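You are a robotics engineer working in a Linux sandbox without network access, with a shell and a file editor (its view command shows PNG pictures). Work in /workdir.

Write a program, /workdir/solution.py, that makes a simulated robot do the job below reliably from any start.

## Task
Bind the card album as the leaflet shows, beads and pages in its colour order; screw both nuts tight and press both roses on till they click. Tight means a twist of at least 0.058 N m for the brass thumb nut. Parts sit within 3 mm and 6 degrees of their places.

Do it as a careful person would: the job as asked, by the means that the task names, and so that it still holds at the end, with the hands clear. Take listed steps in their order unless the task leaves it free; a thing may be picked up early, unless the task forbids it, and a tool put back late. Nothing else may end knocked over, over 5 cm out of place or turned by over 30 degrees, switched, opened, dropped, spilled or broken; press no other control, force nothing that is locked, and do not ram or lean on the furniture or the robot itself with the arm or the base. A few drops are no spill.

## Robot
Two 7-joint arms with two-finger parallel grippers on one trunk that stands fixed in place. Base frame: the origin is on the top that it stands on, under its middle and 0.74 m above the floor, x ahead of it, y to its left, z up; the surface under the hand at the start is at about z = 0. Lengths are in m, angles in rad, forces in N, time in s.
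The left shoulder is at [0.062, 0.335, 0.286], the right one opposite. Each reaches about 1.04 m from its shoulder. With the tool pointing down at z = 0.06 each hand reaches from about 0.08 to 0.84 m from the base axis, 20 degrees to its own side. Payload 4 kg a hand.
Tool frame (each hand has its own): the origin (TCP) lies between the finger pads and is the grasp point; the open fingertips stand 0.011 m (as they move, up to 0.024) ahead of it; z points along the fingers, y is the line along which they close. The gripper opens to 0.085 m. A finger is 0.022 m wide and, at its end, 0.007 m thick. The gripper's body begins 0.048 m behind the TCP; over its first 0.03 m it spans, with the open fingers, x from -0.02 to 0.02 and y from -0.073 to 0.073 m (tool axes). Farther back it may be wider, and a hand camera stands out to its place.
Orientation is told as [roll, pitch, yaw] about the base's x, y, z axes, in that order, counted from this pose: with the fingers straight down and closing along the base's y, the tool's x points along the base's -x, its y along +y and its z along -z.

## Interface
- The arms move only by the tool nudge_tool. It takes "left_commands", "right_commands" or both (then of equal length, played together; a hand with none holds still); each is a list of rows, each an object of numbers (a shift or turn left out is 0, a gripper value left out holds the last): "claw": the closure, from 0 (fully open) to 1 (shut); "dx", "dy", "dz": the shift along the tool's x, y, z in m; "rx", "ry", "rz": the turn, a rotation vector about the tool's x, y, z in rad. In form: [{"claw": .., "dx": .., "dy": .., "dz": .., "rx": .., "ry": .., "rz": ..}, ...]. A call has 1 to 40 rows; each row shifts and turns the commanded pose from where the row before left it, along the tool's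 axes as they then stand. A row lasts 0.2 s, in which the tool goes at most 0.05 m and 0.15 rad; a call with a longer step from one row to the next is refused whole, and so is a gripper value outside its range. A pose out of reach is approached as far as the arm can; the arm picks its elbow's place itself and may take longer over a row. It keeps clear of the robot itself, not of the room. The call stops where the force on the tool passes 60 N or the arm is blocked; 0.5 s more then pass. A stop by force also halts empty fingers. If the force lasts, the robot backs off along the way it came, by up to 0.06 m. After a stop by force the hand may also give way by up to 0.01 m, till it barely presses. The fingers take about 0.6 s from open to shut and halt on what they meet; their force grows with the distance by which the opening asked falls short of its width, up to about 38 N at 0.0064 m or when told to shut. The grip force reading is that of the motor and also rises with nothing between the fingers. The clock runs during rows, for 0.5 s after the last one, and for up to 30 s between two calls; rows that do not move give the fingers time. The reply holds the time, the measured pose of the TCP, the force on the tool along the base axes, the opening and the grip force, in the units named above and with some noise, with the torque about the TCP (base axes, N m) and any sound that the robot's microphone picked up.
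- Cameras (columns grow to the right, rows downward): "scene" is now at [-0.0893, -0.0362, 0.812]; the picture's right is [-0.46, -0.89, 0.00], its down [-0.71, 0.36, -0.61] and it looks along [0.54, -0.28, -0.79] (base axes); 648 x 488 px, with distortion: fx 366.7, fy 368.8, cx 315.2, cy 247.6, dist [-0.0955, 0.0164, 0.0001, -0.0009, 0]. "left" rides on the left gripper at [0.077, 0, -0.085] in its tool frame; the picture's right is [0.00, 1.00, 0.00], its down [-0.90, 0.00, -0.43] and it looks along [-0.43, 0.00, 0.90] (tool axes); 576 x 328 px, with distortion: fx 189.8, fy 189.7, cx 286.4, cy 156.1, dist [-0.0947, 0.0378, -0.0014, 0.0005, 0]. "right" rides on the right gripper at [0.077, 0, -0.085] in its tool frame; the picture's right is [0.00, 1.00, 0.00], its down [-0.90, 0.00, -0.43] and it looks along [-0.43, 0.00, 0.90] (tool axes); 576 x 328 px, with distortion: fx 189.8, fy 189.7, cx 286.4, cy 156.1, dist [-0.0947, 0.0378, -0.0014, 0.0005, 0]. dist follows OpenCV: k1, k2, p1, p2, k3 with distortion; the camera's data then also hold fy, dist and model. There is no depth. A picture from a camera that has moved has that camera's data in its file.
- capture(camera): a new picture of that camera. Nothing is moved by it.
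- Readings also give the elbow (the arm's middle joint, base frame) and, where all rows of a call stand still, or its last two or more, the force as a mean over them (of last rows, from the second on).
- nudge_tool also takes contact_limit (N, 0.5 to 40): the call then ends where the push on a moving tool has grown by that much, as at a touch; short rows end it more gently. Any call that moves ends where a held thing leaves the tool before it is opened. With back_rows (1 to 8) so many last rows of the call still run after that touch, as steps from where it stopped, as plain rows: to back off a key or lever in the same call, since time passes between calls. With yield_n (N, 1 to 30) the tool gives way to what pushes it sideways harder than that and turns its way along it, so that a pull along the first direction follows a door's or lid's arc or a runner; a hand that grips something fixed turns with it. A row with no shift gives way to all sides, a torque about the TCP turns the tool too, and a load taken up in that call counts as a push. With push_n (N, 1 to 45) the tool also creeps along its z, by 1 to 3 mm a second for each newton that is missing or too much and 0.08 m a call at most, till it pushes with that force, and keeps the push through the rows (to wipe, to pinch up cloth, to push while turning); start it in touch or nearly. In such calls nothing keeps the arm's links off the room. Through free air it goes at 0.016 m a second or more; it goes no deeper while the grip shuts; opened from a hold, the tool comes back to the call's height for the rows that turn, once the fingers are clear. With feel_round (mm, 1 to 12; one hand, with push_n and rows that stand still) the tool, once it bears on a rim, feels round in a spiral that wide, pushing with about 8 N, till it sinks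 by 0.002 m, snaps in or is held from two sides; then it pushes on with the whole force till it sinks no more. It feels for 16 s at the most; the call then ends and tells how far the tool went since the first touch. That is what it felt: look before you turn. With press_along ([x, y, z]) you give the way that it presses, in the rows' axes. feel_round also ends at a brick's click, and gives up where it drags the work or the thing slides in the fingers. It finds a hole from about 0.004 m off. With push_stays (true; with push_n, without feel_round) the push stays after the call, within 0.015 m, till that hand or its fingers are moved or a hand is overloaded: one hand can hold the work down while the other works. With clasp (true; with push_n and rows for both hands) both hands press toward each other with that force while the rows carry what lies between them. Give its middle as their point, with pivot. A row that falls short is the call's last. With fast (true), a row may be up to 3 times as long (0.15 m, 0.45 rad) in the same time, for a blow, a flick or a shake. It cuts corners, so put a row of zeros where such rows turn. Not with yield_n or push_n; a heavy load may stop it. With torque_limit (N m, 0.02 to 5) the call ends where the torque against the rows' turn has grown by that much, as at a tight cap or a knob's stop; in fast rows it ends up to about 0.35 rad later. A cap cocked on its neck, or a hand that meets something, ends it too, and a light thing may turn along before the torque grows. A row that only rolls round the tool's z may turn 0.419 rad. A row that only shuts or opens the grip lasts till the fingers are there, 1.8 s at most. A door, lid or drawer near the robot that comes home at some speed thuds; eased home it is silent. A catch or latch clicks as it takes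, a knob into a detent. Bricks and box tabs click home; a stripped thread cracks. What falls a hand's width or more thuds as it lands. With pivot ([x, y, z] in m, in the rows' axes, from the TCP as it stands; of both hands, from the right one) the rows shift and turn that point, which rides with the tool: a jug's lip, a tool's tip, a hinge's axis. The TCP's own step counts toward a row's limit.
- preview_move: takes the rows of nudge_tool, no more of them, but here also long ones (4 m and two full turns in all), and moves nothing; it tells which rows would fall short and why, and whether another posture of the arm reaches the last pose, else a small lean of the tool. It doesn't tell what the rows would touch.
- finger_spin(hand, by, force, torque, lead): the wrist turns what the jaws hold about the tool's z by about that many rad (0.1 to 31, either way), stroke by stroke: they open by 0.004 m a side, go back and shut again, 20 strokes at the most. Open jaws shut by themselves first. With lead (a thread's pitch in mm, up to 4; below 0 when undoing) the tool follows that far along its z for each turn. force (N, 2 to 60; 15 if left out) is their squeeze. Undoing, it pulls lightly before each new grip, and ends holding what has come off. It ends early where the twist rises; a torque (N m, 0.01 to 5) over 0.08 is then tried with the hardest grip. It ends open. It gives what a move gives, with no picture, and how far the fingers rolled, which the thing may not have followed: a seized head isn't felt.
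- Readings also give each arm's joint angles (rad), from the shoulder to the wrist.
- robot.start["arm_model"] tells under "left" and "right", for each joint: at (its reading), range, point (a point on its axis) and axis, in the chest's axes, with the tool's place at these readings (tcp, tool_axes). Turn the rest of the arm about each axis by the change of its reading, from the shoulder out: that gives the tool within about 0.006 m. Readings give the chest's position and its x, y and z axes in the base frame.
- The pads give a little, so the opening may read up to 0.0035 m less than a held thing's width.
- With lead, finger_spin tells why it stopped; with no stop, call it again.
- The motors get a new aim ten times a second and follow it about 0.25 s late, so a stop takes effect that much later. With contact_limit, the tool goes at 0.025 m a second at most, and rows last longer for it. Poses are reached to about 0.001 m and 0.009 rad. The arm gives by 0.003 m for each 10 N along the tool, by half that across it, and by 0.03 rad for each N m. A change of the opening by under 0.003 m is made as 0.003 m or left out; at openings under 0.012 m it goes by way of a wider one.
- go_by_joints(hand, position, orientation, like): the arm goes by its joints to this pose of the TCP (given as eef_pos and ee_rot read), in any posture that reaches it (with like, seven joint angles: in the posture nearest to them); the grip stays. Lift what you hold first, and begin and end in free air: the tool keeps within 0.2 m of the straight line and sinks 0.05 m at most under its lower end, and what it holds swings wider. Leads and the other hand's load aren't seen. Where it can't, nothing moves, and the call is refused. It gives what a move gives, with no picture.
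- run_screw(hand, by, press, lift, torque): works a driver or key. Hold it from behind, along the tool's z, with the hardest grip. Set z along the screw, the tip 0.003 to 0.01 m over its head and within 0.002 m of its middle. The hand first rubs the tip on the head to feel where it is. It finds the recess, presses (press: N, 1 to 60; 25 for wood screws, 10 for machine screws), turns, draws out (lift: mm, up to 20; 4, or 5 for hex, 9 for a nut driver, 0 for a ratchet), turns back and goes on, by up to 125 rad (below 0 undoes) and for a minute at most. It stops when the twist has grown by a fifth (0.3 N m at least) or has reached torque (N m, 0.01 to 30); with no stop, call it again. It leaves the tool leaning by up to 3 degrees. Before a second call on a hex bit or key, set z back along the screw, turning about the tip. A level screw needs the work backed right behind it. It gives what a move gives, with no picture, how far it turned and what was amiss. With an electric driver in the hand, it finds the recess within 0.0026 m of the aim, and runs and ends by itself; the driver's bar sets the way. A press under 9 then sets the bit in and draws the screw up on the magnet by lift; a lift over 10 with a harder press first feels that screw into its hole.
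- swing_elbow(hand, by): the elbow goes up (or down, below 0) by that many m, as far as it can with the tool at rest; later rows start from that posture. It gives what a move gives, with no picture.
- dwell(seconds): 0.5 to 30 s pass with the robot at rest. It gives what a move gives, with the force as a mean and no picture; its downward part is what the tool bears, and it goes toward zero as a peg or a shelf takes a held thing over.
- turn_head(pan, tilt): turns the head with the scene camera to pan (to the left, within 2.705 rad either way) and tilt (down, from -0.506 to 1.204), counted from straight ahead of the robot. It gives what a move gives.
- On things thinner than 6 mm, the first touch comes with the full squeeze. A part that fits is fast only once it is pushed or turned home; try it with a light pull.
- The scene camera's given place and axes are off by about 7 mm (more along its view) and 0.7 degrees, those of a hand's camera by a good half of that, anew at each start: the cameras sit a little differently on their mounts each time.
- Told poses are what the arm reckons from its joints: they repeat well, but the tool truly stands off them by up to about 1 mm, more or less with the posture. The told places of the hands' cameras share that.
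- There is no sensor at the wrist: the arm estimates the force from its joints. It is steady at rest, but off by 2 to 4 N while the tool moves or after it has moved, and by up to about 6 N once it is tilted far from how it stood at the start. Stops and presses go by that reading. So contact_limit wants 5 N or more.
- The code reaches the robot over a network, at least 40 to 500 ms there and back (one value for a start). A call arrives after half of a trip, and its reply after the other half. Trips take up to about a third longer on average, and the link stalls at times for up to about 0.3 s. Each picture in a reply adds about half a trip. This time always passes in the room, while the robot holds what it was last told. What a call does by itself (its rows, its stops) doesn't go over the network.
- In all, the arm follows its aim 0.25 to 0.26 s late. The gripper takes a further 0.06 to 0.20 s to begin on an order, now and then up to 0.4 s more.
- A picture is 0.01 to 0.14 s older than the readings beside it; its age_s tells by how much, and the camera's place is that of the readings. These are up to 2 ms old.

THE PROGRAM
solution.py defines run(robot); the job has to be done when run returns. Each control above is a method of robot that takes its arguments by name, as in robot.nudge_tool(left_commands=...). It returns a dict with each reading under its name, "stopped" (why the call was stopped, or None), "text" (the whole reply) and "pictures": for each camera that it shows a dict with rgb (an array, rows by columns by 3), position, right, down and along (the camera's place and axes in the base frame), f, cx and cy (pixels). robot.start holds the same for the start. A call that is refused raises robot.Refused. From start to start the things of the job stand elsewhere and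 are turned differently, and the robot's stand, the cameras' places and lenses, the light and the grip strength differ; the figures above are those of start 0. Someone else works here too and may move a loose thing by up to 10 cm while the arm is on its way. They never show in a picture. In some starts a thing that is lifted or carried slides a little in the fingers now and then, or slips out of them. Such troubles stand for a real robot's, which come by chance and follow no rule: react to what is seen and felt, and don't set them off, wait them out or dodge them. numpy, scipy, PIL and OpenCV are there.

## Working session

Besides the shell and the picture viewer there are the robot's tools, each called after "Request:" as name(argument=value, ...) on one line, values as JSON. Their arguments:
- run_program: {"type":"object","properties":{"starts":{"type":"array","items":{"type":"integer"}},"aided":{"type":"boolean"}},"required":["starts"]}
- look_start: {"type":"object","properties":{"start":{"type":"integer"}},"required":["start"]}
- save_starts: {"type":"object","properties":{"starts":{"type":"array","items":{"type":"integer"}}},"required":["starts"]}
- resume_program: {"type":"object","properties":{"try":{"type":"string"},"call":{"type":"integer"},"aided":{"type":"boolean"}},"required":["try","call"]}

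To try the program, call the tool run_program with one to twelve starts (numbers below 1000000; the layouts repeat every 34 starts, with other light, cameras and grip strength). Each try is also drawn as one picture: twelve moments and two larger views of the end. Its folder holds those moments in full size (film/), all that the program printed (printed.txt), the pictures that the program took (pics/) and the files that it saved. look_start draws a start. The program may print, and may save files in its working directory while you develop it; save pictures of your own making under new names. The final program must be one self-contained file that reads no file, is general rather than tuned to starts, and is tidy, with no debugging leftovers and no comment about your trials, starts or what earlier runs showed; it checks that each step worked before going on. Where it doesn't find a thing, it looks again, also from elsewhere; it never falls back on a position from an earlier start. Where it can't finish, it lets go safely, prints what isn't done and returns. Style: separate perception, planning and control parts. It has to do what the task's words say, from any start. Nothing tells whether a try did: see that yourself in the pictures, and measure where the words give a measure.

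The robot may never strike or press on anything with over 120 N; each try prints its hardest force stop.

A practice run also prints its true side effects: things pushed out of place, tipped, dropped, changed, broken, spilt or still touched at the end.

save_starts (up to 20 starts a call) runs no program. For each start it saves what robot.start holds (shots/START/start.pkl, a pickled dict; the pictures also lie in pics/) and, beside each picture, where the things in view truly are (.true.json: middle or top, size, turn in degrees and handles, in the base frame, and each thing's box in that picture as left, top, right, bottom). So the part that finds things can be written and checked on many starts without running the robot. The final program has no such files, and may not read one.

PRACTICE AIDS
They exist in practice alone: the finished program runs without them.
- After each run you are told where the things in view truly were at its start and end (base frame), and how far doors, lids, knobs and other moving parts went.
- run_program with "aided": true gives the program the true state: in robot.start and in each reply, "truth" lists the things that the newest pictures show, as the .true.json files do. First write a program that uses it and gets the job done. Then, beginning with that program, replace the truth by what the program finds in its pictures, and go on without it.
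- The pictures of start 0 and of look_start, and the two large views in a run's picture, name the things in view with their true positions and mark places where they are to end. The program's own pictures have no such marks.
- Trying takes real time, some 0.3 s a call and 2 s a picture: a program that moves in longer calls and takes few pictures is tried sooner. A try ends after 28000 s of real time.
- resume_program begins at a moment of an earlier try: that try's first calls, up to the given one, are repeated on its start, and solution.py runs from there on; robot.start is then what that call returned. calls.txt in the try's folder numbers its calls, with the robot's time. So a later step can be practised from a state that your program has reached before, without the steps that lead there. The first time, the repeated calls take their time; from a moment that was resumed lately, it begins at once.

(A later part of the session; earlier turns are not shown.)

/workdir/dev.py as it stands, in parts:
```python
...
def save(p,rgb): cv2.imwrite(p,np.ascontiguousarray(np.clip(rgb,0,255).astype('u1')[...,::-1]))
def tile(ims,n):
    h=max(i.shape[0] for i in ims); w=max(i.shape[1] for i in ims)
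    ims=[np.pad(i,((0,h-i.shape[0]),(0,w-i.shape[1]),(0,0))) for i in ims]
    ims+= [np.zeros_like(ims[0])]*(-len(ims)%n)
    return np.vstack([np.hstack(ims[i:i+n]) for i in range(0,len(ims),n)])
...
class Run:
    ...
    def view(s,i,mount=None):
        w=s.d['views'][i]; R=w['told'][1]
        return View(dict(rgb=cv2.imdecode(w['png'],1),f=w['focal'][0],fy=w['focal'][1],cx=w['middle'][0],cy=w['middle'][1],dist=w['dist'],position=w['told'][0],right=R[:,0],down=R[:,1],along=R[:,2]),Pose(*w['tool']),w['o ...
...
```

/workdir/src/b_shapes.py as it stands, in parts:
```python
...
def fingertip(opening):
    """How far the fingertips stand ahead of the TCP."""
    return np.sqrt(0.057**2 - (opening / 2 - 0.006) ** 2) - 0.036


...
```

```bash
cd /workdir; cat src/g_kinematics.py src/h_planner.py src/i_hand.py
```

```text
# ======================================================================================
# Planning: the arm's joints
# ======================================================================================

SWIVEL = 0.7  # how far the elbow stands outward from straight up
ROW_SHIFT, ROW_TURN = 0.045, 0.14


class Kinematics:
    def __init__(self, start, side):
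        model = start["arm_model"][side]
        chest = Pose(np.array(start["chest position"]), np.array(start["chest axes"]).T)
        self.zero, self.limits = np.array(model["at"]), np.array(model["range"])
        self.points, self.axes = chest(model["point"]), unit(np.array(model["axis"]) @ chest.R.T)
        self.tool = chest @ Pose(np.array(model["tcp"]), np.array(model["tool_axes"]).T)
        self.shoulder = self.points[1]
        self.wrist_in_tool = self.tool.inverse()(self.points[5]) * Z

    def forward(self, joints):
        """The tool's pose, and each joint's place and axis."""
        R, p, places, axes = np.eye(3), np.zeros(3), [], []
        for point, axis, angle in zip(self.points, self.axes, joints - self.zero):
            places.append(R @ point + p)
            axes.append(R @ axis)
            R = R @ turn(axis * angle)
            p = places[-1] - R @ point
        return Pose(p, R) @ self.tool, np.array(places), np.array(axes)

    @staticmethod
    def swivel(places):
        line = unit(places[5] - places[1])
        up, elbow = unit(Z - line[2] * line), places[3] - places[1]
        return np.arctan2(elbow @ np.cross(line, up), elbow @ up)

    def inverse(self, goal, joints, swivel=None):
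        """The nearest joint angles that reach the goal, or None."""
        for _ in range(30):
            pose, places, axes = self.forward(joints)
            error = np.r_[goal.p - pose.p, 0.3 * cv2.Rodrigues(goal.R @ pose.R.T)[0][:, 0]]
            slopes = np.hstack([np.cross(axes, pose.p - places), 0.3 * axes]).T
            if swivel is not None:
                now = self.swivel(places)
                nudged = [self.swivel(self.forward(joints + nudge)[1]) for nudge in 1e-4 * np.eye(7)]
                slopes = np.vstack([slopes, 0.1 * (np.array(nudged) - now) / 1e-4])
                error = np.r_[error, 0.1 * (swivel - now)]
            if np.abs(error).max() < 5e-4:
                return joints
            step = slopes.T @ np.linalg.solve(slopes @ slopes.T + 1e-4 * np.eye(len(error)), error)
            joints = joints + step * min(1.0, 0.4 / np.abs(step).max())
        return None

    def follow(self, poses, joints):
        """The joint angles after these poses, or None where one is out of reach or near a stop."""
        spare = np.minimum(0.1, np.abs(self.limits - joints[:, None]).min(1) - 0.03)
        for pose in poses:
            joints = self.inverse(pose, joints)
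            if joints is None or np.any(np.abs(joints - self.limits.mean(1)) > np.ptp(self.limits, axis=1) / 2 - spare):
                return None
        return joints

    def reaches(self, places, axes):
        """Whether the wrist is at an easy distance with the TCP at these places and lifted from them."""
        wrist = places + axes @ self.wrist_in_tool - self.shoulder
        lifted = wrist + (TRAVEL_HEIGHT - places[..., 2:]) * Z
        near, far = np.sort([np.linalg.norm(wrist, axis=-1), np.linalg.norm(lifted, axis=-1)], axis=0)
        return (near > 0.27) & (far < 0.715) & (np.linalg.norm(wrist[..., :2], axis=-1) > 0.25)


def lean_and_yaw(axes):
    """Tool axes as a turn about the vertical, followed by a lean given as a rotation vector."""
    lean = turn_onto(-Z, axes[:, 2])
    return rotation_vector(lean), Pose(np.zeros(3), lean.T @ axes @ TOOL_DOWN).yaw


def line(start, goal, extra_turns=0, step=ROW_SHIFT):
    """Poses a row apart, straight from start to goal; the yaw takes the short way plus whole turns."""
    (lean, yaw), (goal_lean, goal_yaw) = lean_and_yaw(start.R), lean_and_yaw(goal.R)
    spin = wrap(goal_yaw - yaw) + 2 * np.pi * extra_turns
    rows = max(np.linalg.norm(goal.p - start.p) / step, (abs(spin) + np.linalg.norm(goal_lean - lean)) / ROW_TURN)
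    return [Pose(start.p + share * (goal.p - start.p),
                 turn(lean + share * (goal_lean - lean)) @ tool_axes(yaw + share * spin))
            for share in np.linspace(0, 1, int(np.ceil(rows - 1e-6)) + 1)[1:]]


# ======================================================================================
# Planning: clearance, routes, grasps and places to set things down
# ======================================================================================

TRAVEL_HEIGHT = 0.13  # of the TCP; a held thing then clears the posts
YAWS = np.radians(np.arange(0, 360, 10))
LEANS = np.radians([0, 10, -10, 20, -20, 30, -30, 40, 50, 58])


class Relief:
    """The height of whatever stands on the table, in cells of a millimetre."""

    CORNER, CELLS = np.array([0.0, -0.56]), np.array([1150, 900])

    def __init__(self, scene, bodies):
        self.heights = np.zeros(self.CELLS, np.float32)
        (x, y), width = scene.table.mat_half + 0.001, SHEET_HALF_WIDTH + 0.01
        fixed = [scene.table.mat(corners_of(-x, x, -y, y, MAT_TOP))]
        for height in np.arange(0.008, SHEET_LENGTH * np.cos(SHEET_LEAN) + 0.008, 0.008):
            front = (height - 0.008) * np.tan(SHEET_LEAN) - 0.002
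            fixed.append(scene.leaflet(corners_of(-width, width, front, 0.3, height)))
        for body in sorted(fixed + bodies, key=lambda body: body[:, 2].max()):
            outline = cv2.convexHull(np.ascontiguousarray(self.cells(body)[:, ::-1]))
            cv2.fillConvexPoly(self.heights, outline, float(body[:, 2].max()))

    def cells(self, points):
        return ((points[..., :2] - self.CORNER) * 1000 + 0.5).astype(np.int32)

    def clearance(self, points):
        """How far a set of points, along the last axis but one, could sink."""
        i, j = np.moveaxis(np.clip(self.cells(points), 0, self.CELLS - 1), -1, 0)
        return (points[..., 2] - self.heights[i, j]).min(-1)


def box_surface(low, high, spacing):
    points = lattice(*[np.linspace(a, b, int((b - a) / spacing) + 2) for a, b in zip(low, high)])
    return points[(np.isclose(points, low) | np.isclose(points, high)).any(1)]


@functools.lru_cache(maxsize=None)
def hand_points(opening, margin=0.002):
    """Points all over the hand, grown sideways by the margin."""
    grow = np.array([margin, margin, 0.0])
    boxes = [*finger_boxes(opening), *WRIST_BOXES]
    spacings = [0.007, 0.012, 0.02, 0.03] * 2 + [0.03, 0.05, 0.07, 0.035]
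    return np.vstack([box_surface(low - grow, high + grow, spacing)
                      for (low, high), spacing in zip(boxes, spacings)]).astype(np.float32)


def underside(shape, margin=0.0):
    """Points of a thing's underside."""
    if isinstance(shape, Round):
        return np.vstack([prism(np.zeros(3), shape.radius + margin, shape.height), np.zeros(3)])
    return lattice(*[np.linspace(-half, half, 13) for half in BOARD_HALF + margin], [0.0])


def jaw_opening(shape):
    """The opening with which the fingers come down round a thing."""
    return round(2 * (shape if isinstance(shape, Round) else KNOB).radius + 0.012, 3)


def landing_cost(thing, tilt):
    """How far from ready a round part is once it is let go with its axis at this angle from upright."""
    if thing.shape is BEAD:
        tilt = min(tilt, np.pi - tilt)
    if tilt < 0.8:
        return tilt**2
    return 1.5 if abs(tilt - np.pi / 2) < 0.13 else 4.0


def best_landing(thing, axis_in_tool, lean):
    """The lean at which to set down a thing that was taken with this lean, and what that leaves to do."""
    if isinstance(thing.shape, Board):
        return min(((landing_cost(thing, np.arccos(min(1.0, (tool_axes(0, end) @ axis_in_tool)[2]))), end)
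                    for end in lean + np.linspace(-0.2, 0.2, 21)))[::-1]
    tilts = [np.arccos(np.clip((tool_axes(0, end) @ axis_in_tool)[2], -1, 1)) for end in LEANS]
    return min((landing_cost(thing, tilt) + 0.1 * abs(end), end) for tilt, end in zip(tilts, LEANS))[::-1]


def viewpoint(axes, target, height=TRAVEL_HEIGHT, upward=0.0):
    """The tool's pose from which the target shows that many rad above the middle of the picture."""
    sight = axes @ turn(Y * (upward - 0.445)) @ Z
    camera_height = height + (axes @ CAMERA_IN_TOOL)[2]
    return Pose(target + sight * (camera_height - target[2]) / sight[2] - axes @ CAMERA_IN_TOOL, axes)


class Planner:
    def __init__(self, kinematics, scene):
        self.kinematics, self.scene = kinematics, scene

    def relief(self, without=()):
        """The relief of the scene, less these things and the buttons of these boards."""
        bodies = []
        for thing in self.scene.loose + self.scene.album.things():
            own = thing.bodies(0.001)
            if thing not in without:
                bodies += own
            elif isinstance(thing.shape, Board):
                bodies += own[:1] + own[2:]
        return Relief(self.scene, bodies)

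    def route(self, start, joints, goal, load=np.zeros((0, 3))):
        """Poses that lead up, across and down to the goal with the joints at the end, or None."""
        points = np.vstack([hand_points(0.04), load])
        relief = Relief(self.scene, [])
        high_start, high_goal = (pose.at_height(max(pose.p[2], TRAVEL_HEIGHT)) for pose in (start, goal))
        least = min(0.012, relief.clearance(np.array([high_start(points), high_goal(points)])).min() - 0.002)
        middle = self.scene.table.mat.p[1]
        aside = [pose.shifted(Y * min(0.0, middle - pose.p[1])) for pose in (high_start, high_goal)]
        hub = np.array([0.5, middle, TRAVEL_HEIGHT])
        spin = wrap(lean_and_yaw(goal.R)[1] - lean_and_yaw(start.R)[1])
        turns = sorted((-1, 0, 1), key=lambda extra: abs(spin + 2 * np.pi * extra))
        for extra in [extra for extra in turns if abs(joints[6] + spin + 2 * np.pi * extra) < 4.6]:
            for leave, arrive in ((high_start, high_goal), aside, (Pose(hub, start.R), Pose(hub, goal.R))):
                across = line(high_start, leave) + line(leave, arrive, extra) + line(arrive, high_goal)
                poses = line(start, high_start) + across + line(high_goal, goal)
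                if all(relief.clearance(pose(points)) > least for pose in across):
                    end = self.kinematics.follow(poses, joints)
                    if end is not None:
                        return poses, end
        return None

    def grasps(self, thing, yaws, leans, near_yaw):
        """Poses of the tool that take the thing, the best first, each with its lean."""
        handle, pose = thing.handle
        relief, opening = self.relief([thing]), jaw_opening(thing.shape)
        core = pose(np.linspace(0.05, 0.95, 8)[:, None] * Z * handle.shoulder)
        middle, tip = core.mean(0), fingertip(2 * handle.radius)
        tight = np.vstack([hand_points(opening), hand_points(round(2 * handle.radius, 3))[:80]])
        loose = hand_points(opening, 0.006)
        found = []
        for yaw, lean in itertools.product(yaws, leans):
            axes = tool_axes(yaw, lean)
            if not self.kinematics.reaches(middle - tip * axes[:, 2], axes):
                continue
            offsets = np.arange(-0.009, 0.0091, 0.003)
            places = middle - tip * axes[:, 2] + offsets[:, None] * tool_axes(yaw)[:, 0]
            room = relief.clearance(places[:, None] + tight @ axes.T) - 0.0025
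            sink = np.minimum(room, 0.008)
            places[:, 2] -= sink
            local = (core - places[:, None]) @ axes
            inside = np.minimum(0.011 - np.abs(local[..., 0]), tip - local[..., 2])
            hold = np.clip(inside / 0.004, 0, 1).mean(1)
            cramped = relief.clearance(places[:, None] + loose @ axes.T) < 0
            costs = 2 * (1 - hold) + 0.5 * cramped + 12 * np.abs(offsets)
            best = np.argmin(costs)
            if hold[best] > 0.2:
                axis = pose.R[:, 2] @ axes
                cost = costs[best] + 0.8 * abs(lean) + 0.6 * abs(axis[1]) + 0.08 * abs(wrap(yaw - near_yaw))
                found.append((cost + best_landing(thing, axis, lean)[1], Pose(places[best], axes), lean))
        return [grasp[1:] for grasp in sorted(found, key=lambda grasp: grasp[0])]

    def parkings(self, thing, in_hand, lean, start, reserved=(), ignoring=()):
        """Poses of the tool that set the thing down on free mat in easy reach, the best first."""
        table, is_board = self.scene.table, isinstance(thing.shape, Board)
        others = [other for other in self.scene.loose if other is not thing and other not in ignoring]
        bodies = [body for other in others + list(reserved) + self.scene.album.things() for body in other.bodies(0.002)]
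        relief = Relief(self.scene, bodies)
        spots = table.mat(lattice(*[np.arange(0.025 - half, half - 0.025, 0.012) for half in table.mat_half], [0.0]))
        spots = spots[self.kinematics.reaches(spots * 1.0, TOOL_DOWN)
                      & (np.abs(np.linalg.norm((spots - self.kinematics.shoulder)[:, :2], axis=1) - 0.49) < 0.19)]
        held = Thing(thing.kind, in_hand)
        handle = held.handle[1](Z * held.handle[0].height / 2)
        footprint = in_hand(underside(thing.shape, 0.003))
        around = ring(0.022, count=16) * (thing.shape.radius / 0.022 + 0.9) if not is_board else np.zeros((1, 3))
        hand = hand_points(jaw_opening(thing.shape))
        found = []
        for yaw in YAWS[::2]:
            axes = tool_axes(yaw, lean)
            lowest = (np.vstack([in_hand(underside(thing.shape)), hand]) @ axes.T)[:, 2].min()
            places = spots - axes @ handle * [1, 1, 0] + Z * (MAT_TOP - lowest)
            places = places[self.kinematics.reaches(places, axes)]
            room = np.vstack([footprint @ axes.T, around + axes @ handle]) * [1, 1, 0] + lowest * Z
            places = places[relief.clearance(places[:, None] + room.astype(np.float32)) > -0.001]
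            if is_board:
                places = places[table.off_mat(places + axes @ in_hand.p) < -0.03]
            overhang = np.maximum(table.off_mat(places[:, None] + room[::6]), 0).max(1)
            costs = (np.linalg.norm(places - start.p, axis=1) + 10 * overhang
                     + 0.1 * abs(wrap(yaw - lean_and_yaw(start.R)[1])))
            found += [(costs[index], Pose(places[index], axes)) for index in np.argsort(costs)[:40]]
        return (pose for _, pose in sorted(found, key=lambda parking: parking[0])
                if relief.clearance(pose(hand)) > -0.001)


# ======================================================================================
# Control: one hand
# ======================================================================================

FULL_OPENING = 0.085
TOUCH = 6.0  # N


class Hand:
    """Moves a hand by rows, and keeps track of the pose that it was told to take."""

    def __init__(self, robot, side):
        self.robot, self.side, self.reading = robot, side, robot.start
        self.command = self.pose
        self.mount = np.zeros(6)

    def read(self, name):
        return np.array(self.reading[f"{self.side}_{name}"])

    @property
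    def pose(self):
        return Pose(self.read("eef_pos"), Rotation.from_euler("xyz", self.read("ee_rot")).as_matrix() @ TOOL_DOWN)

    @property
    def joints(self):
        return self.read("joint angles")

    @property
    def opening(self):
        return float(self.read("gripper_width"))

    def call(self, control, aim=None, **arguments):
        """Runs a control of the robot; returns why it stopped early, if it did."""
        self.reading = getattr(self.robot, control)(**arguments)
        pose = self.pose
        arrived = aim is not None and not self.reading["stopped"] and (
            np.linalg.norm(aim.p - pose.p) < 0.003 and np.linalg.norm(rotation_vector(aim.R.T @ pose.R)) < 0.02)
        self.command = aim if arrived else pose
        return self.reading["stopped"]

    def follow(self, poses, opening=None, rest=1, **options):
        """Goes through the poses, a row each, and then stands still for some rows."""
        poses = list(poses) + [poses[-1] if poses else self.command] * rest
        for first in range(0, len(poses), 40):
            batch, rows = poses[first:first + 40], []
            for before, after in zip([poses[first - 1] if first else self.command] + batch, batch):
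                step = before.inverse() @ after
                rows.append(dict(zip(("dx", "dy", "dz", "rx", "ry", "rz"),
                                     np.r_[step.p, rotation_vector(step.R)].tolist())))
            if opening is not None:
                rows[0]["claw"] = float(np.clip(1 - opening / FULL_OPENING, 0, 1))
            stopped = self.call("nudge_tool", batch[-1], **{f"{self.side}_commands": rows}, **options)
            if stopped:
                return stopped
        return None

    def move(self, goal, step=ROW_SHIFT, **options):
        return self.follow(line(self.command, goal, step=step), **options)

    def rise(self, height, **options):
        """Goes straight up or down till the TCP is at this height."""
        return self.move(self.command.shifted(Z * (height - self.pose.p[2])), **options)

    def lower_gently(self, height, force=TOUCH):
        return self.rise(height, step=0.004, rest=0, contact_limit=force)

    def settle(self, goal, points=np.zeros((1, 3)), tolerance=0.0003):
        """Corrects the aim till these points of the tool frame stand where the goal puts them."""
        for _ in range(4):
            if np.linalg.norm((goal(points) - self.pose(points))[:, :2], axis=1).max() < tolerance:
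                break
            pose = self.pose
            self.move(self.command.adjusted(0.8 * np.r_[goal.p - pose.p, rotation_vector(goal.R @ pose.R.T)]))

    def set_opening(self, opening):
        self.follow([], opening, rest=2)

    def look(self):
        picture = self.robot.capture(camera=self.side)["pictures"][self.side]
        return View(picture, self.pose, self.opening, self.mount)
```

```bash
cd /workdir; cat src/j_job.py; cat footer.py build.py dev.py exp1.py; cat runs/007_start31/notes.txt
```

```text
# ======================================================================================
# Control: the job
# ======================================================================================

LEFT_HAND_REST = np.array([0.40, 0.13, 0.53])
ELBOW_OUT_POSTURE = np.array([-0.5, 0.6, -1.5, 2.1, 0.65, 1.1, 1.8])
SURVEY = [Pose(np.array(place), tool_axes(np.radians(yaw), lean)) for *place, yaw, lean in (
    (0.25, -0.19, 0.20, 0, 0), (0.41, -0.2, 0.17, 0, 0), (0.57, -0.2, 0.17, 0, 0), (0.55, -0.17, 0.15, -90, 0),
    (0.79, -0.2, 0.17, -179, 0.35), (0.66, -0.2, 0.17, -179, 0), (0.50, -0.2, 0.17, -179, 0))]


class GaveUp(Exception):
    pass


def note(*words):
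    pass


class Handler:
    """Looks for the loose things, takes them and sets them down."""

    def __init__(self, robot):
        self.robot, self.hand = robot, Hand(robot, "right")
        self.kinematics = Kinematics(robot.start, "right")
        self.scene = self.planner = self.held = None

    def make_ready(self):
        """Takes the left hand out of the way, and brings the right elbow outward."""
        left = Hand(self.robot, "left")
        left.move(Pose(LEFT_HAND_REST, left.command.R))
        goal = SURVEY[0]
        self.hand.call("go_by_joints", goal, hand="right", position=goal.p.tolist(), orientation=[0.0, 0.0, 0.0],
                       like=self.kinematics.inverse(goal, ELBOW_OUT_POSTURE, SWIVEL).tolist())

    def explore(self):
        """Calibrates the camera, finds the things and reads the leaflet; returns its order."""
        views = []
        for pose in SURVEY:
            self.hand.move(pose)
            views.append(self.hand.look())
        sightings = [(view, board) for view in views for board in find_boards(view)]
        self.hand.mount = calibrate_mount(sightings)
        boards = distinct([Thing(board.kind, fit_pose([view], board.shape, view.camera @ view.told.inverse() @ board.pose,
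                                                      slack(0.003, 0.001, 0.02, 0.02), (2, 1.5)),
                                 board.score - steepness(view, board.middle)) for view, board in sightings], 0.05)
        for view in views:
            view.remount(self.hand.mount)
        table = find_table(views, boards)
        back = next(board for board in boards if board.kind == "back cover")
        boards.remove(back)
        for x, y, z in ((0, -0.12, 0.19), (0.05, -0.14, 0.2), (-0.05, -0.12, 0.18)):
            self.hand.move(Pose(np.array([table.mat.p[0] + x, y, z]), tool_axes(-np.pi / 2, 1.2)))
            view = self.hand.look()
            leaflet, score = find_leaflet(view, table)
            order = read_leaflet(view, leaflet) if score > 0.25 else None
            note("leaflet", score, order)
            if order:
                break
        else:
            raise GaveUp("the leaflet could not be read")
        self.scene = Scene(table, leaflet, Album(Pose.level(*back.pose.p[:2], MAT_TOP, back.pose.yaw)), boards)
        self.planner = Planner(self.kinematics, self.scene)
        for view in views:
            self.scene.loose += []
            self.scene.notice(view)
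        return order

    def search(self):
        """Looks over the whole mat again, each time from a little elsewhere."""
        shift = np.random.default_rng().uniform(-1, 1, 3) * [0.02, 0.05, 0.0]
        for pose in SURVEY:
            if self.travel(pose.shifted(shift), FULL_OPENING):
                view = self.hand.look()
                self.scene.notice_boards(view, search=True)
                self.scene.notice(view)

    def route(self, goal):
        load = self.held.pose(underside(self.held.shape)) if self.held else np.zeros((0, 3))
        return self.planner.route(self.hand.command, self.hand.joints, goal, load)

    def travel(self, goal, opening=None):
        """Goes to the goal by way of the travelling height; returns whether it got there."""
        self.keep_elbow_out()
        route = self.route(goal)
        return route is not None and not self.hand.follow(route[0], opening)

    def keep_elbow_out(self):
        places = self.kinematics.forward(self.hand.joints)[1]
        if abs(self.kinematics.swivel(places) - SWIVEL) > 0.3 and self.hand.pose.p[2] > TRAVEL_HEIGHT - 0.005:
            pose = self.kinematics.forward(self.hand.joints)[0]
            joints = self.kinematics.inverse(pose, self.hand.joints, SWIVEL)
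            by = 0.0 if joints is None else self.kinematics.forward(joints)[1][3, 2] - places[3, 2]
            if abs(by) > 0.02:
                note("swing", self.kinematics.swivel(places), by)
                self.hand.call("swing_elbow", self.hand.command, hand="right", by=float(by))

    def first_grasp(self, thing, yaws=YAWS, leans=LEANS):
        """The best grasp that the arm can get to, and its lean."""
        grasps = self.planner.grasps(thing, yaws, leans, self.scene.album.pose.yaw)
        return next((grasp for grasp in grasps[:25] if self.route(grasp[0])), (None, None))

    def examine(self, thing, axes):
        """Looks closely at a thing; returns it as it lies, or None if it is not there."""
        upward = 0.2 if isinstance(thing.shape, Board) else 0.1
        if not any(self.travel(viewpoint(axes, thing.middle, height, upward), FULL_OPENING)
                   for height in (TRAVEL_HEIGHT, 0.17)):
            return None
        view = self.hand.look()
        self.scene.notice(view)
        seen = nearest([other for other in self.scene.loose if isinstance(other.shape, type(thing.shape))],
                       thing.middle, 0.02)
        if seen is None:
            return None
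        if isinstance(seen.shape, Round):
            fit = fit_part(view, seen, self.scene.table)
        else:
            pose = fit_pose([view], seen.shape, seen.pose, slack(0.003, 0.001, 0.03, 0.03))
            fit = Thing(seen.kind, pose, support([view], seen.shape, pose))
        note("examined", fit.kind, fit.pose.p, np.degrees(fit.pose.tilt), fit.score)
        seen.kind, seen.pose = fit.kind, fit.pose
        return seen if seen.kind == thing.kind else None

    def take(self, thing, grasp):
        """Grips the thing and lifts it; returns whether it is in the hand."""
        hand, shape = self.hand, thing.shape
        above = 0.022 * Z
        if not self.travel(grasp.shifted(above), jaw_opening(shape)):
            return False
        view = hand.look()
        pose = fit_pose([view], shape, thing.pose, slack(0.002, 0.0002, 0, 0.02 * isinstance(shape, Board)), (3, 2, 1.5))
        shift = Thing(thing.kind, pose).handle[1].p - thing.handle[1].p
        note("hover", shift * 1e3, support([view], shape, pose), view.outline(shape, pose)[3])
        if support([view], shape, pose) < 0.3 or np.linalg.norm(shift) > 0.004:
            hand.rise(TRAVEL_HEIGHT)
            return False
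        grasp = grasp.shifted(shift * [1, 1, 0])
        hand.settle(grasp.shifted(above), tolerance=0.0007)
        hand.lower_gently(grasp.p[2])
        if hand.pose.p[2] < grasp.p[2] + 0.003:
            hand.set_opening(0.0)
            if self.grips(thing):
                in_hand = hand.pose.inverse() @ pose
                self.held = Thing(thing.kind, in_hand.shifted(-Y * Thing(thing.kind, in_hand).handle[1](Z * 0.005)[1]))
                note("gripped", hand.opening, in_hand.p * 1e3)
                self.scene.loose.remove(thing)
                hand.rise(TRAVEL_HEIGHT)
                return self.still_holds()
            hand.set_opening(jaw_opening(shape))
        hand.rise(TRAVEL_HEIGHT)
        return False

    def grips(self, thing):
        handle = thing.handle[0]
        return handle.shoulder - 0.004 < self.hand.opening < np.hypot(2 * handle.radius, handle.height) + 0.001

    def still_holds(self):
        """Whether the thing is still in the hand; if not, it is looked for."""
        if self.held and not self.grips(self.held):
            note("lost", self.held.kind, self.hand.pose.p)
            self.held = None
            self.search()
        return self.held is not None

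    def set_down(self, lean, reserved=()):
        """Puts the held thing on a free place of the mat, as near to flat as the lean allows."""
        hand, held = self.hand, self.held
        lean = best_landing(held, held.pose.R[:, 2], lean)[0]
        parkings = self.planner.parkings(held, held.pose, lean, hand.command, reserved)
        parking = next((pose for pose in itertools.islice(parkings, 40) if self.route(pose)), None)
        if parking is None:
            raise GaveUp(f"there is no room to set down the {held.kind}")
        arrived = self.travel(parking.shifted(0.014 * Z))
        if self.still_holds() and arrived:
            hand.lower_gently(parking.p[2] - 0.001)
            self.release()
            pose = parking @ held.pose
            if isinstance(held.shape, Round):
                pose = Pose.level(*Thing(held.kind, pose).middle[:2], MAT_TOP)
            self.scene.loose.append(Thing(held.kind, pose, 0.0))

    def release(self):
        self.hand.set_opening(jaw_opening(self.held.shape) - 0.003)
        self.held = None
        self.hand.rise(TRAVEL_HEIGHT)

    def make_room(self, board, in_hand, lean):
        """Moves small parts aside if the board could not be set down anywhere; returns whether it did."""
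        lean, start = best_landing(board, in_hand.R[:, 2], lean)[0], self.hand.command
        if next(self.planner.parkings(board, in_hand, lean, start), None):
            return False
        parts = [thing for thing in self.scene.loose if isinstance(thing.shape, Round)]
        places = [Thing(board.kind, pose @ in_hand) for pose in
                  self.planner.parkings(board, in_hand, lean, start, ignoring=parts)]

        def in_the_way(place):
            return [part for part in parts
                    if outside_rectangle(place.pose.inverse()(part.middle), BOARD_HALF) < part.shape.radius + 0.008]

        if not places:
            raise GaveUp(f"there is no room to set down the {board.kind}")
        place = min(places, key=lambda place: len(in_the_way(place)))
        for part in in_the_way(place):
            part = self.examine(part, self.first_grasp(part)[0].R)
            if part:
                self.bring_near(part, [place])
        return True

    def bring_near(self, thing, reserved=()):
        """Takes a thing however it can be taken, and sets it down where it is easier to take."""
        grasp, lean = self.first_grasp(thing)
        if grasp is None or isinstance(thing.shape, Board) and self.make_room(thing, grasp.inverse() @ thing.pose, lean):
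            return
        note("bring near", thing.kind, np.degrees(lean_and_yaw(grasp.R)[1]), np.degrees(lean))
        if self.take(thing, grasp):
            self.set_down(lean, reserved)

    def is_ready(self, thing):
        """Whether it lies flat on the mat."""
        return thing.pose.R[2, 2] > np.cos(0.04) and self.scene.table.off_mat(thing.middle) < -0.003

    def fetch(self, kind, spins):
        """Takes a thing of this kind from straight above; a board with the hand at one of these angles to it."""
        tried = []
        for _ in range(14):
            things = [thing for thing in self.scene.loose if thing.kind == kind]
            if not things:
                self.search()
                continue
            thing = min(things, key=lambda thing: (
                np.linalg.norm(thing.middle - self.scene.album.pose.p) + 0.2 * (not self.is_ready(thing))
                + 0.3 * sum(np.linalg.norm(thing.middle - place) < 0.02 for place in tried)))
            tried.append(thing.middle)
            grasp = self.upright_grasp(thing, spins) or self.first_grasp(thing)[0]
            thing = grasp and self.examine(thing, grasp.R)
            if not thing:
                continue
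            grasp = self.upright_grasp(thing, spins)
            if grasp is None:
                self.bring_near(thing)
            elif self.take(thing, grasp):
                return
        raise GaveUp(f"no {kind} could be taken")

    def upright_grasp(self, thing, spins):
        if not self.is_ready(thing):
            return None
        if isinstance(thing.shape, Round):
            return self.first_grasp(thing, YAWS, [0.0])[0]
        grasps = (self.first_grasp(thing, [thing.pose.yaw + spin], [0.0])[0] for spin in spins)
        return next((grasp for grasp in grasps if grasp), None)


class Binder(Handler):
    """Puts the album together."""

    def spins(self):
        """The angles to the album at which the hand can work over it, the squarest first."""
        album = self.scene.album
        return [spin for spin in np.radians([0, 15, -15, 30, -30]) if all(
            self.route(Pose(album.pose(place + 0.05 * Z), tool_axes(album.pose.yaw + spin + more)))
            for place, more in ((POSTS[0], 0.08), (POSTS[1], -0.08)))]

    def inspect(self, spin):
        """Looks at the album from over its button; returns the picture and the uppermost board."""
        album = self.scene.album
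        for height in (TRAVEL_HEIGHT, TRAVEL_HEIGHT, 0.26, TRAVEL_HEIGHT, 0.3, TRAVEL_HEIGHT):
            before = album.pose
            over = Pose(before(BUTTON), tool_axes(before.yaw + spin)).at_height(height)
            if self.travel(over, FULL_OPENING):
                view = self.hand.look()
                top = album.locate(view)
                note("album", (album.pose.p - before.p) * 1e3, wrap(album.pose.yaw - before.yaw) * 1e3, top and (
                    (album.pose @ album.top().pose).inverse() @ top.pose).p * 1e3, top and top.pose.tilt,
                    support([view], album.posts(), album.pose))
                if top and height == TRAVEL_HEIGHT and np.linalg.norm(album.pose.p - before.p) < 0.01:
                    return view, top
        raise GaveUp("the album could not be found")

    def measure_held(self, view):
        """Finds how the thing sits in the fingers; returns whether it sits well enough to go on."""
        held = self.held
        guess = view.tool @ held.pose
        board = isinstance(held.shape, Board)
        firm = fit_pose([view], held.shape, guess, slack(0.001, 0.0002, 0.01 * board, 0.03 * board), (3, 2, 1.5))
        loose = fit_pose([view], held.shape, guess, slack(0.002, 0.002, 0.1, 0.1 * board), (5, 3, 2, 1.5))
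        note("held", (view.tool.inverse() @ firm).p * 1e3 - held.pose.p * 1e3, firm.tilt, support([view], held.shape, firm),
             (view.tool.inverse() @ loose).p * 1e3 - held.pose.p * 1e3, loose.tilt, support([view], held.shape, loose))
        held.pose = view.tool.inverse() @ firm
        return True

    def over_seat(self, seat, height, spin):
        """The tool's pose that holds the thing level over its seat, at this height in the album."""
        album, held = self.scene.album, self.held
        goal = album.pose @ seat.at_height(height)
        if isinstance(held.shape, Board):
            return goal @ held.pose.inverse()
        axes = tool_axes(album.pose.yaw + spin)
        axes = turn_onto(axes @ held.pose.R[:, 2], Z) @ axes
        return Pose(goal.p - axes @ held.pose.p, axes)

    def line_up(self, seat, tip, spin):
        """Brings the held thing just over pins whose tips are at this height; returns whether it is there."""
        hand = self.hand
        arrived = self.travel(self.over_seat(seat, tip + 0.014, spin))
        if not self.still_holds() or not arrived:
            return False
        view = hand.look()
        if not self.measure_held(view):
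            return False
        if isinstance(self.held.shape, Round) and self.held.kind != "rose":
            before = self.scene.album.pose(POSTS)
            score = self.scene.album.refine(view)
            note("posts", score, ((self.scene.album.pose(POSTS) - before) @ self.scene.album.pose.R)[:, :2].ravel() * 1e3)
        goal = self.over_seat(seat, tip + 0.003, spin)
        hand.move(goal)
        hand.settle(goal, self.held.pose(POSTS if isinstance(self.held.shape, Board) else np.zeros((1, 3))))
        note("lined up", (hand.pose.p - goal.p) * 1e3, rotation_vector(hand.pose.R @ goal.R.T) * 1e3)
        return True

    def thread(self, seat, spin):
        """Slides the held bead or board down the posts onto its seat."""
        hand = self.hand
        if not self.line_up(seat, POST_TOP, spin):
            return False
        seated = self.over_seat(seat, seat.p[2], spin).p[2]
        stopped = hand.lower_gently(seated - 0.001)
        note("threaded", stopped, (hand.pose.p[2] - seated) * 1e3, hand.read("wrist_force"))
        if hand.pose.p[2] > seated + 0.004:
            hand.rise(TRAVEL_HEIGHT)
            return False
        self.release()
        return True

    def add(self, kind, index):
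        album = self.scene.album
        spins = self.spins()
        seat = album.seat(kind, index)
        self.fetch(kind, spins)
        if not self.thread(seat, spins[0]):
            raise GaveUp("thread")
        album.fitted.append(Thing(kind, seat))
        self.inspect(spins[0])

    def bind(self):
        self.make_ready()
        order = self.explore()
        self.inspect(self.spins()[0])
        self.steps = [(kind, index) for kind in order + ["front cover", "nut", "rose"]
                      for index in range(1 if isinstance(SHAPES[kind], Board) else 2)]
        self.work()

    def work(self):
        while self.steps:
            self.add(*self.steps[0])
            self.steps.pop(0)


def run(robot):
    Binder(robot).bind()


# ---- development harness
import pickle, time, traceback, base64, zlib
np.set_printoptions(precision=2, suppress=True, linewidth=200)
_LOG = []; _F = []; _N = [0]; _T = [0.0]; _VIEWS = []
def _fmt(w):
    if isinstance(w, (float, np.floating)): return '%.3f' % w
    if isinstance(w, np.ndarray) and np.abs(w).max() < 1 and len(w) == 3 and np.abs(w*1000-np.round(w*1000)).max() >= 0: return np.array2string(w, precision=4)
    return str(w)
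def note(*words):
    _F[0].write('c%d p%d t%.0f ' % (_N[0], len(_VIEWS) - 1, _T[0]) + ' '.join(map(_fmt, words)) + '\n'); _F[0].flush()
class _Spy:
    def __init__(s, r): s.r = r; s.start = r.start; s.Refused = r.Refused
    def __getattr__(s, name):
        def f(**k):
            r = getattr(s.r, name)(**k); _N[0] += 1; _T[0] = r.get('t', _T[0])
            _LOG.append((_N[0], name, {a: (len(b) if 'commands' in a else b) for a, b in k.items()}, {a: b for a, b in r.items() if a not in ('pictures', 'arm_model')}))
            if r.get('stopped'): note('  stop:', name, r['stopped'], r['right_eef_pos'], r['right_wrist_force'])
            return r
        return f
_look = Hand.look
def _spylook(self):
    v = _look(self)
    _VIEWS.append(dict(png=cv2.imencode('.png', v.rgb.astype('u1'))[1], focal=v.focal, middle=v.middle, dist=v.distortion, told=(v.told.p, v.told.R), tool=(v.tool.p, v.tool.R), opening=v.opening, call=_N[0]))
    return v
Hand.look = _spylook
def _enc(o):
    if isinstance(o, (Pose, Thing, Album, Table, Scene, Kinematics)): return ('@', type(o).__name__, {k: _enc(v) for k, v in o.__dict__.items()})
    if isinstance(o, list): return [_enc(x) for x in o]
    return o
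def _dec(o):
    if isinstance(o, tuple) and len(o) == 3 and isinstance(o[0], str) and o[0] == '@':
        x = object.__new__(globals()[o[1]]); x.__dict__.update({k: _dec(v) for k, v in o[2].items()}); return x
    if isinstance(o, list): return [_dec(x) for x in o]
    return o
_STATES = {}
def _snap(b):
    _STATES[_N[0]] = dict(scene=_enc(b.scene), kin=_enc(b.kinematics), mount=b.hand.mount, steps=list(getattr(b, 'steps', [])), held=_enc(b.held), command=_enc(b.hand.command), call=_N[0], pics=len(_VIEWS))
_add = Binder.add
def _spyadd(self, *a):
    _snap(self); note('=====', *a); _dump(self); return _add(self, *a)
Binder.add = _spyadd
def _dump(b): pickle.dump(dict(log=_LOG, views=_VIEWS, states=_STATES, mount=b.hand.mount), open('dev.pkl', 'wb'))
_run = run; _BS = []
_init = Handler.__init__
def _spyinit(self, robot): _BS.append(self); _init(self, robot)
Handler.__init__ = _spyinit
def run(robot):
    _F.append(open('notes.txt', 'w')); t = time.process_time(); robot = _Spy(robot)
    try:
        if RESUME:
            st = pickle.loads(zlib.decompress(base64.b64decode(RESUME))); b = object.__new__(Binder); _BS.append(b); _N[0] = st['call']
            b.robot = robot; b.hand = Hand(robot, 'right'); b.hand.mount = st['mount']; b.hand.command = _dec(st['command']); b.kinematics = _dec(st['kin']); b.scene = _dec(st['scene'])
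            b.planner = Planner(b.kinematics, b.scene); b.held = _dec(st['held']); b.steps = st['steps']
            (EXPERIMENT or Binder.work)(b)
        elif EXPERIMENT: EXPERIMENT(Binder(robot))
        else: _run(robot)
    except Exception:
        note(traceback.format_exc()); print(traceback.format_exc()[-400:])
    note('end; cpu', time.process_time() - t); _snap(_BS[0]); _dump(_BS[0])
RESUME = None; EXPERIMENT = None
import glob,sys,pickle,base64,zlib,re
a=sys.argv[1:]
s=''.join(open(f).read() for f in sorted(glob.glob('/workdir/src/[a-z]_*.py')))
if 'final' not in a:
    s+=open('/workdir/footer.py').read()
    for x in a:
        if x.endswith('.py'): s+=open(x).read()
        if ':' in x:
            run,c=x.split(':'); st=pickle.load(open(f'/workdir/runs/{run}/dev.pkl','rb'))['states'][int(c)]
            s+='RESUME = %r\n'%base64.b64encode(zlib.compress(pickle.dumps(st)))
open('/workdir/solution.py','w').write(s); compile(s,'s','exec')
import glob,pickle,time,json,sys,os
for _f in sorted(glob.glob('/workdir/src/[a-z]_*.py')): exec(compile(open(_f).read(),_f,'exec'))
np.set_printoptions(precision=4,suppress=True,linewidth=190)
def oldview(l,m=np.zeros(6)):
    p,r=l; return View(p,Pose(np.array(r['right_eef_pos']),Rotation.from_euler('xyz',r['right_ee_rot']).as_matrix()@TOOL_DOWN),r['right_gripper_width'],m)
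def oldlog(run):
    L=pickle.load(open(f'/workdir/runs/{run}/log.pkl','rb')); return L
def save(p,rgb): cv2.imwrite(p,np.ascontiguousarray(np.clip(rgb,0,255).astype('u1')[...,::-1]))
def tile(ims,n):
    h=max(i.shape[0] for i in ims); w=max(i.shape[1] for i in ims)
    ims=[np.pad(i,((0,h-i.shape[0]),(0,w-i.shape[1]),(0,0))) for i in ims]
    ims+= [np.zeros_like(ims[0])]*(-len(ims)%n)
    return np.vstack([np.hstack(ims[i:i+n]) for i in range(0,len(ims),n)])
def overlay(v,items,k=2,crop=None):
    im=cv2.resize(np.clip(v.rgb,0,255).astype('u1'),None,fx=k,fy=k,interpolation=cv2.INTER_CUBIC)
    for sh,po in items:
        for u in v.outline(sh,po)[1]: cv2.circle(im,tuple(np.round((u+.5)*k-.5).astype(int).tolist()),max(0,k//4),(0,255,255),-1)
    if crop is not None:
        u,r=crop; u=((u+.5)*k).astype(int)+r*k; im=np.pad(im,((r*k,r*k),(r*k,r*k),(0,0))); u=np.clip(u,r*k,np.array(im.shape[1::-1])-r*k); im=im[u[1]-r*k:u[1]+r*k,u[0]-r*k:u[0]+r*k]
    return im
_s=open('/workdir/footer.py').read(); exec(_s[_s.index('def _enc'):_s.index('_STATES = {}')])
class Run:
    def __init__(s,name):
        s.dir=sorted(glob.glob(f'/workdir/runs/{name}'))[-1]; s.d=pickle.load(open(s.dir+'/dev.pkl','rb')); s.mount=s.d['mount']; s.log=s.d['log']; s.n=len(s.d['views'])
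    def view(s,i,mount=None):
        w=s.d['views'][i]; R=w['told'][1]
        return View(dict(rgb=cv2.imdecode(w['png'],1),f=w['focal'][0],fy=w['focal'][1],cx=w['middle'][0],cy=w['middle'][1],dist=w['dist'],position=w['told'][0],right=R[:,0],down=R[:,1],along=R[:,2]),Pose(*w['tool']),w['opening'],s.mount if mount is None else mount)
    def state(s,c=None):
        k=sorted(s.d['states']); k=k[0] if c is None else [x for x in k if x<=c][-1]
        return {a:_dec(b) for a,b in s.d['states'][k].items()}
def EXPERIMENT(b):
    b.make_ready(); b.explore(); b.steps=[]; _snap(b)
    from collections import Counter
    c=Counter(t.kind for t in b.scene.loose); note(dict(c)); print([c[k] for k in SHAPES])
    sp=b.spins(); note(sp); b.inspect(sp[0])
    T=[t for t in b.scene.loose if isinstance(t.shape,Round) and (not b.is_ready(t) or t.kind in('nut','rose'))]
    for t in sorted(T,key=lambda t:t.middle[0]):
        g,l=b.first_grasp(t)
        note('grasp',t.kind,t.middle,g and np.degrees(lean_and_yaw(g.R)[1]),l)
        if g:
            t=b.examine(t,g.R)
            if t:
                g,l=b.first_grasp(t); note('   then',g and np.degrees(lean_and_yaw(g.R)[1]),l)
    r=b.planner.relief(); P=[p for p in lattice(np.arange(.4,.7,.02),np.arange(-.3,-.1,.02),[.007]) if r.clearance(ring(.03,p))>0 and r.clearance(ring(.015,p))>0]
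    p=Pose(P[0],tool_axes(-1.)).at_height(.04); b.travel(p,0.); b.hand.lower_gently(.02,5); b.hand.follow([],rest=3); note('touch',b.hand.pose.p,b.hand.read('wrist_force')); b.hand.rise(.1)
c18 p7 t53 leaflet 0.505 ['pink bead', 'green page', 'white bead', 'blue page', 'pink bead', 'yellow page', 'white bead', 'purple page', 'pink bead']
c18 p7 t53 {'yellow page': 1, 'purple page': 1, 'blue page': 1, 'front cover': 1, 'green page': 1, 'white bead': 5, 'rose': 3, 'pink bead': 5, 'nut': 1}
c18 p7 t53 [np.float64(0.0), np.float64(0.2617993877991494), np.float64(-0.2617993877991494), np.float64(0.5235987755982988), np.float64(-0.5235987755982988)]
c18 p7 t53 swing 1.486 0.199
c21 p8 t70 album [-0.2678 -0.4081  0.    ] -2.057 [-0.3166 -0.1256 -0.1403] 0.002 0.749
c21 p8 t70 grasp rose [ 0.3171 -0.3383  0.014 ] 100.000 -0.175
c21 p8 t70 swing -0.283 -0.052
c24 p9 t76 examined rose [ 0.3163 -0.3374  0.006 ] 0.000 0.800
c24 p9 t76    then 110.000 -0.175
c24 p9 t76 grasp pink bead [ 0.4322 -0.0127  0.005 ] 90.000 0.000
c24 p9 t76 swing -0.386 -0.046
c27 p10 t83 examined pink bead [ 0.4313 -0.0179  0.0085] 88.865 0.629
c27 p10 t83    then 90.000 -0.175
c27 p10 t83 grasp rose [ 0.4736 -0.0592  0.014 ] 70.000 0.000
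c27 p10 t83 swing -1.156 0.087
c30 p11 t88 examined nut [ 0.4742 -0.0602  0.006 ] 0.000 0.909
c30 p11 t88 grasp white bead [ 0.6291 -0.3764  0.011 ] 90.000 0.000
c32 p12 t92 examined white bead [ 0.6287 -0.3785  0.006 ] 0.000 0.871
c32 p12 t92    then 90.000 0.000
c32 p12 t92 grasp rose [ 0.6564 -0.3346  0.014 ] None None
c32 p12 t92 grasp nut [ 0.6701 -0.0169  0.0065] None None
c34 p12 t103   stop: nudge_tool stopped in row 5 (right hand): the force on the tool changed by as much as was asked; the commanded pose now lies on the row's line, as far along as the tool got [0.5794, -0.3, 0.0289] [0.2, -1.2, 2.4]
c35 p12 t105 touch [ 0.5795 -0.3     0.0289] [ 0.3 -1.1  1.8]
c36 p12 t106 end; cpu 19.485
```

```bash
cd /workdir; sed -i 's/(opening \/ 2 - 0.006) \*\* 2) - 0.036/(opening \/ 2 - 0.006) ** 2) - 0.033/' src/b_shapes.py; cat > t4.py <<'E'
from dev import *
for n in ('007_start0','007_start31'):
    r=Run(n); save(f'v/{n}.png',tile([r.view(i).rgb for i in range(r.n)][:12],3))
E
python t4.py
```

```text
(no output)
```

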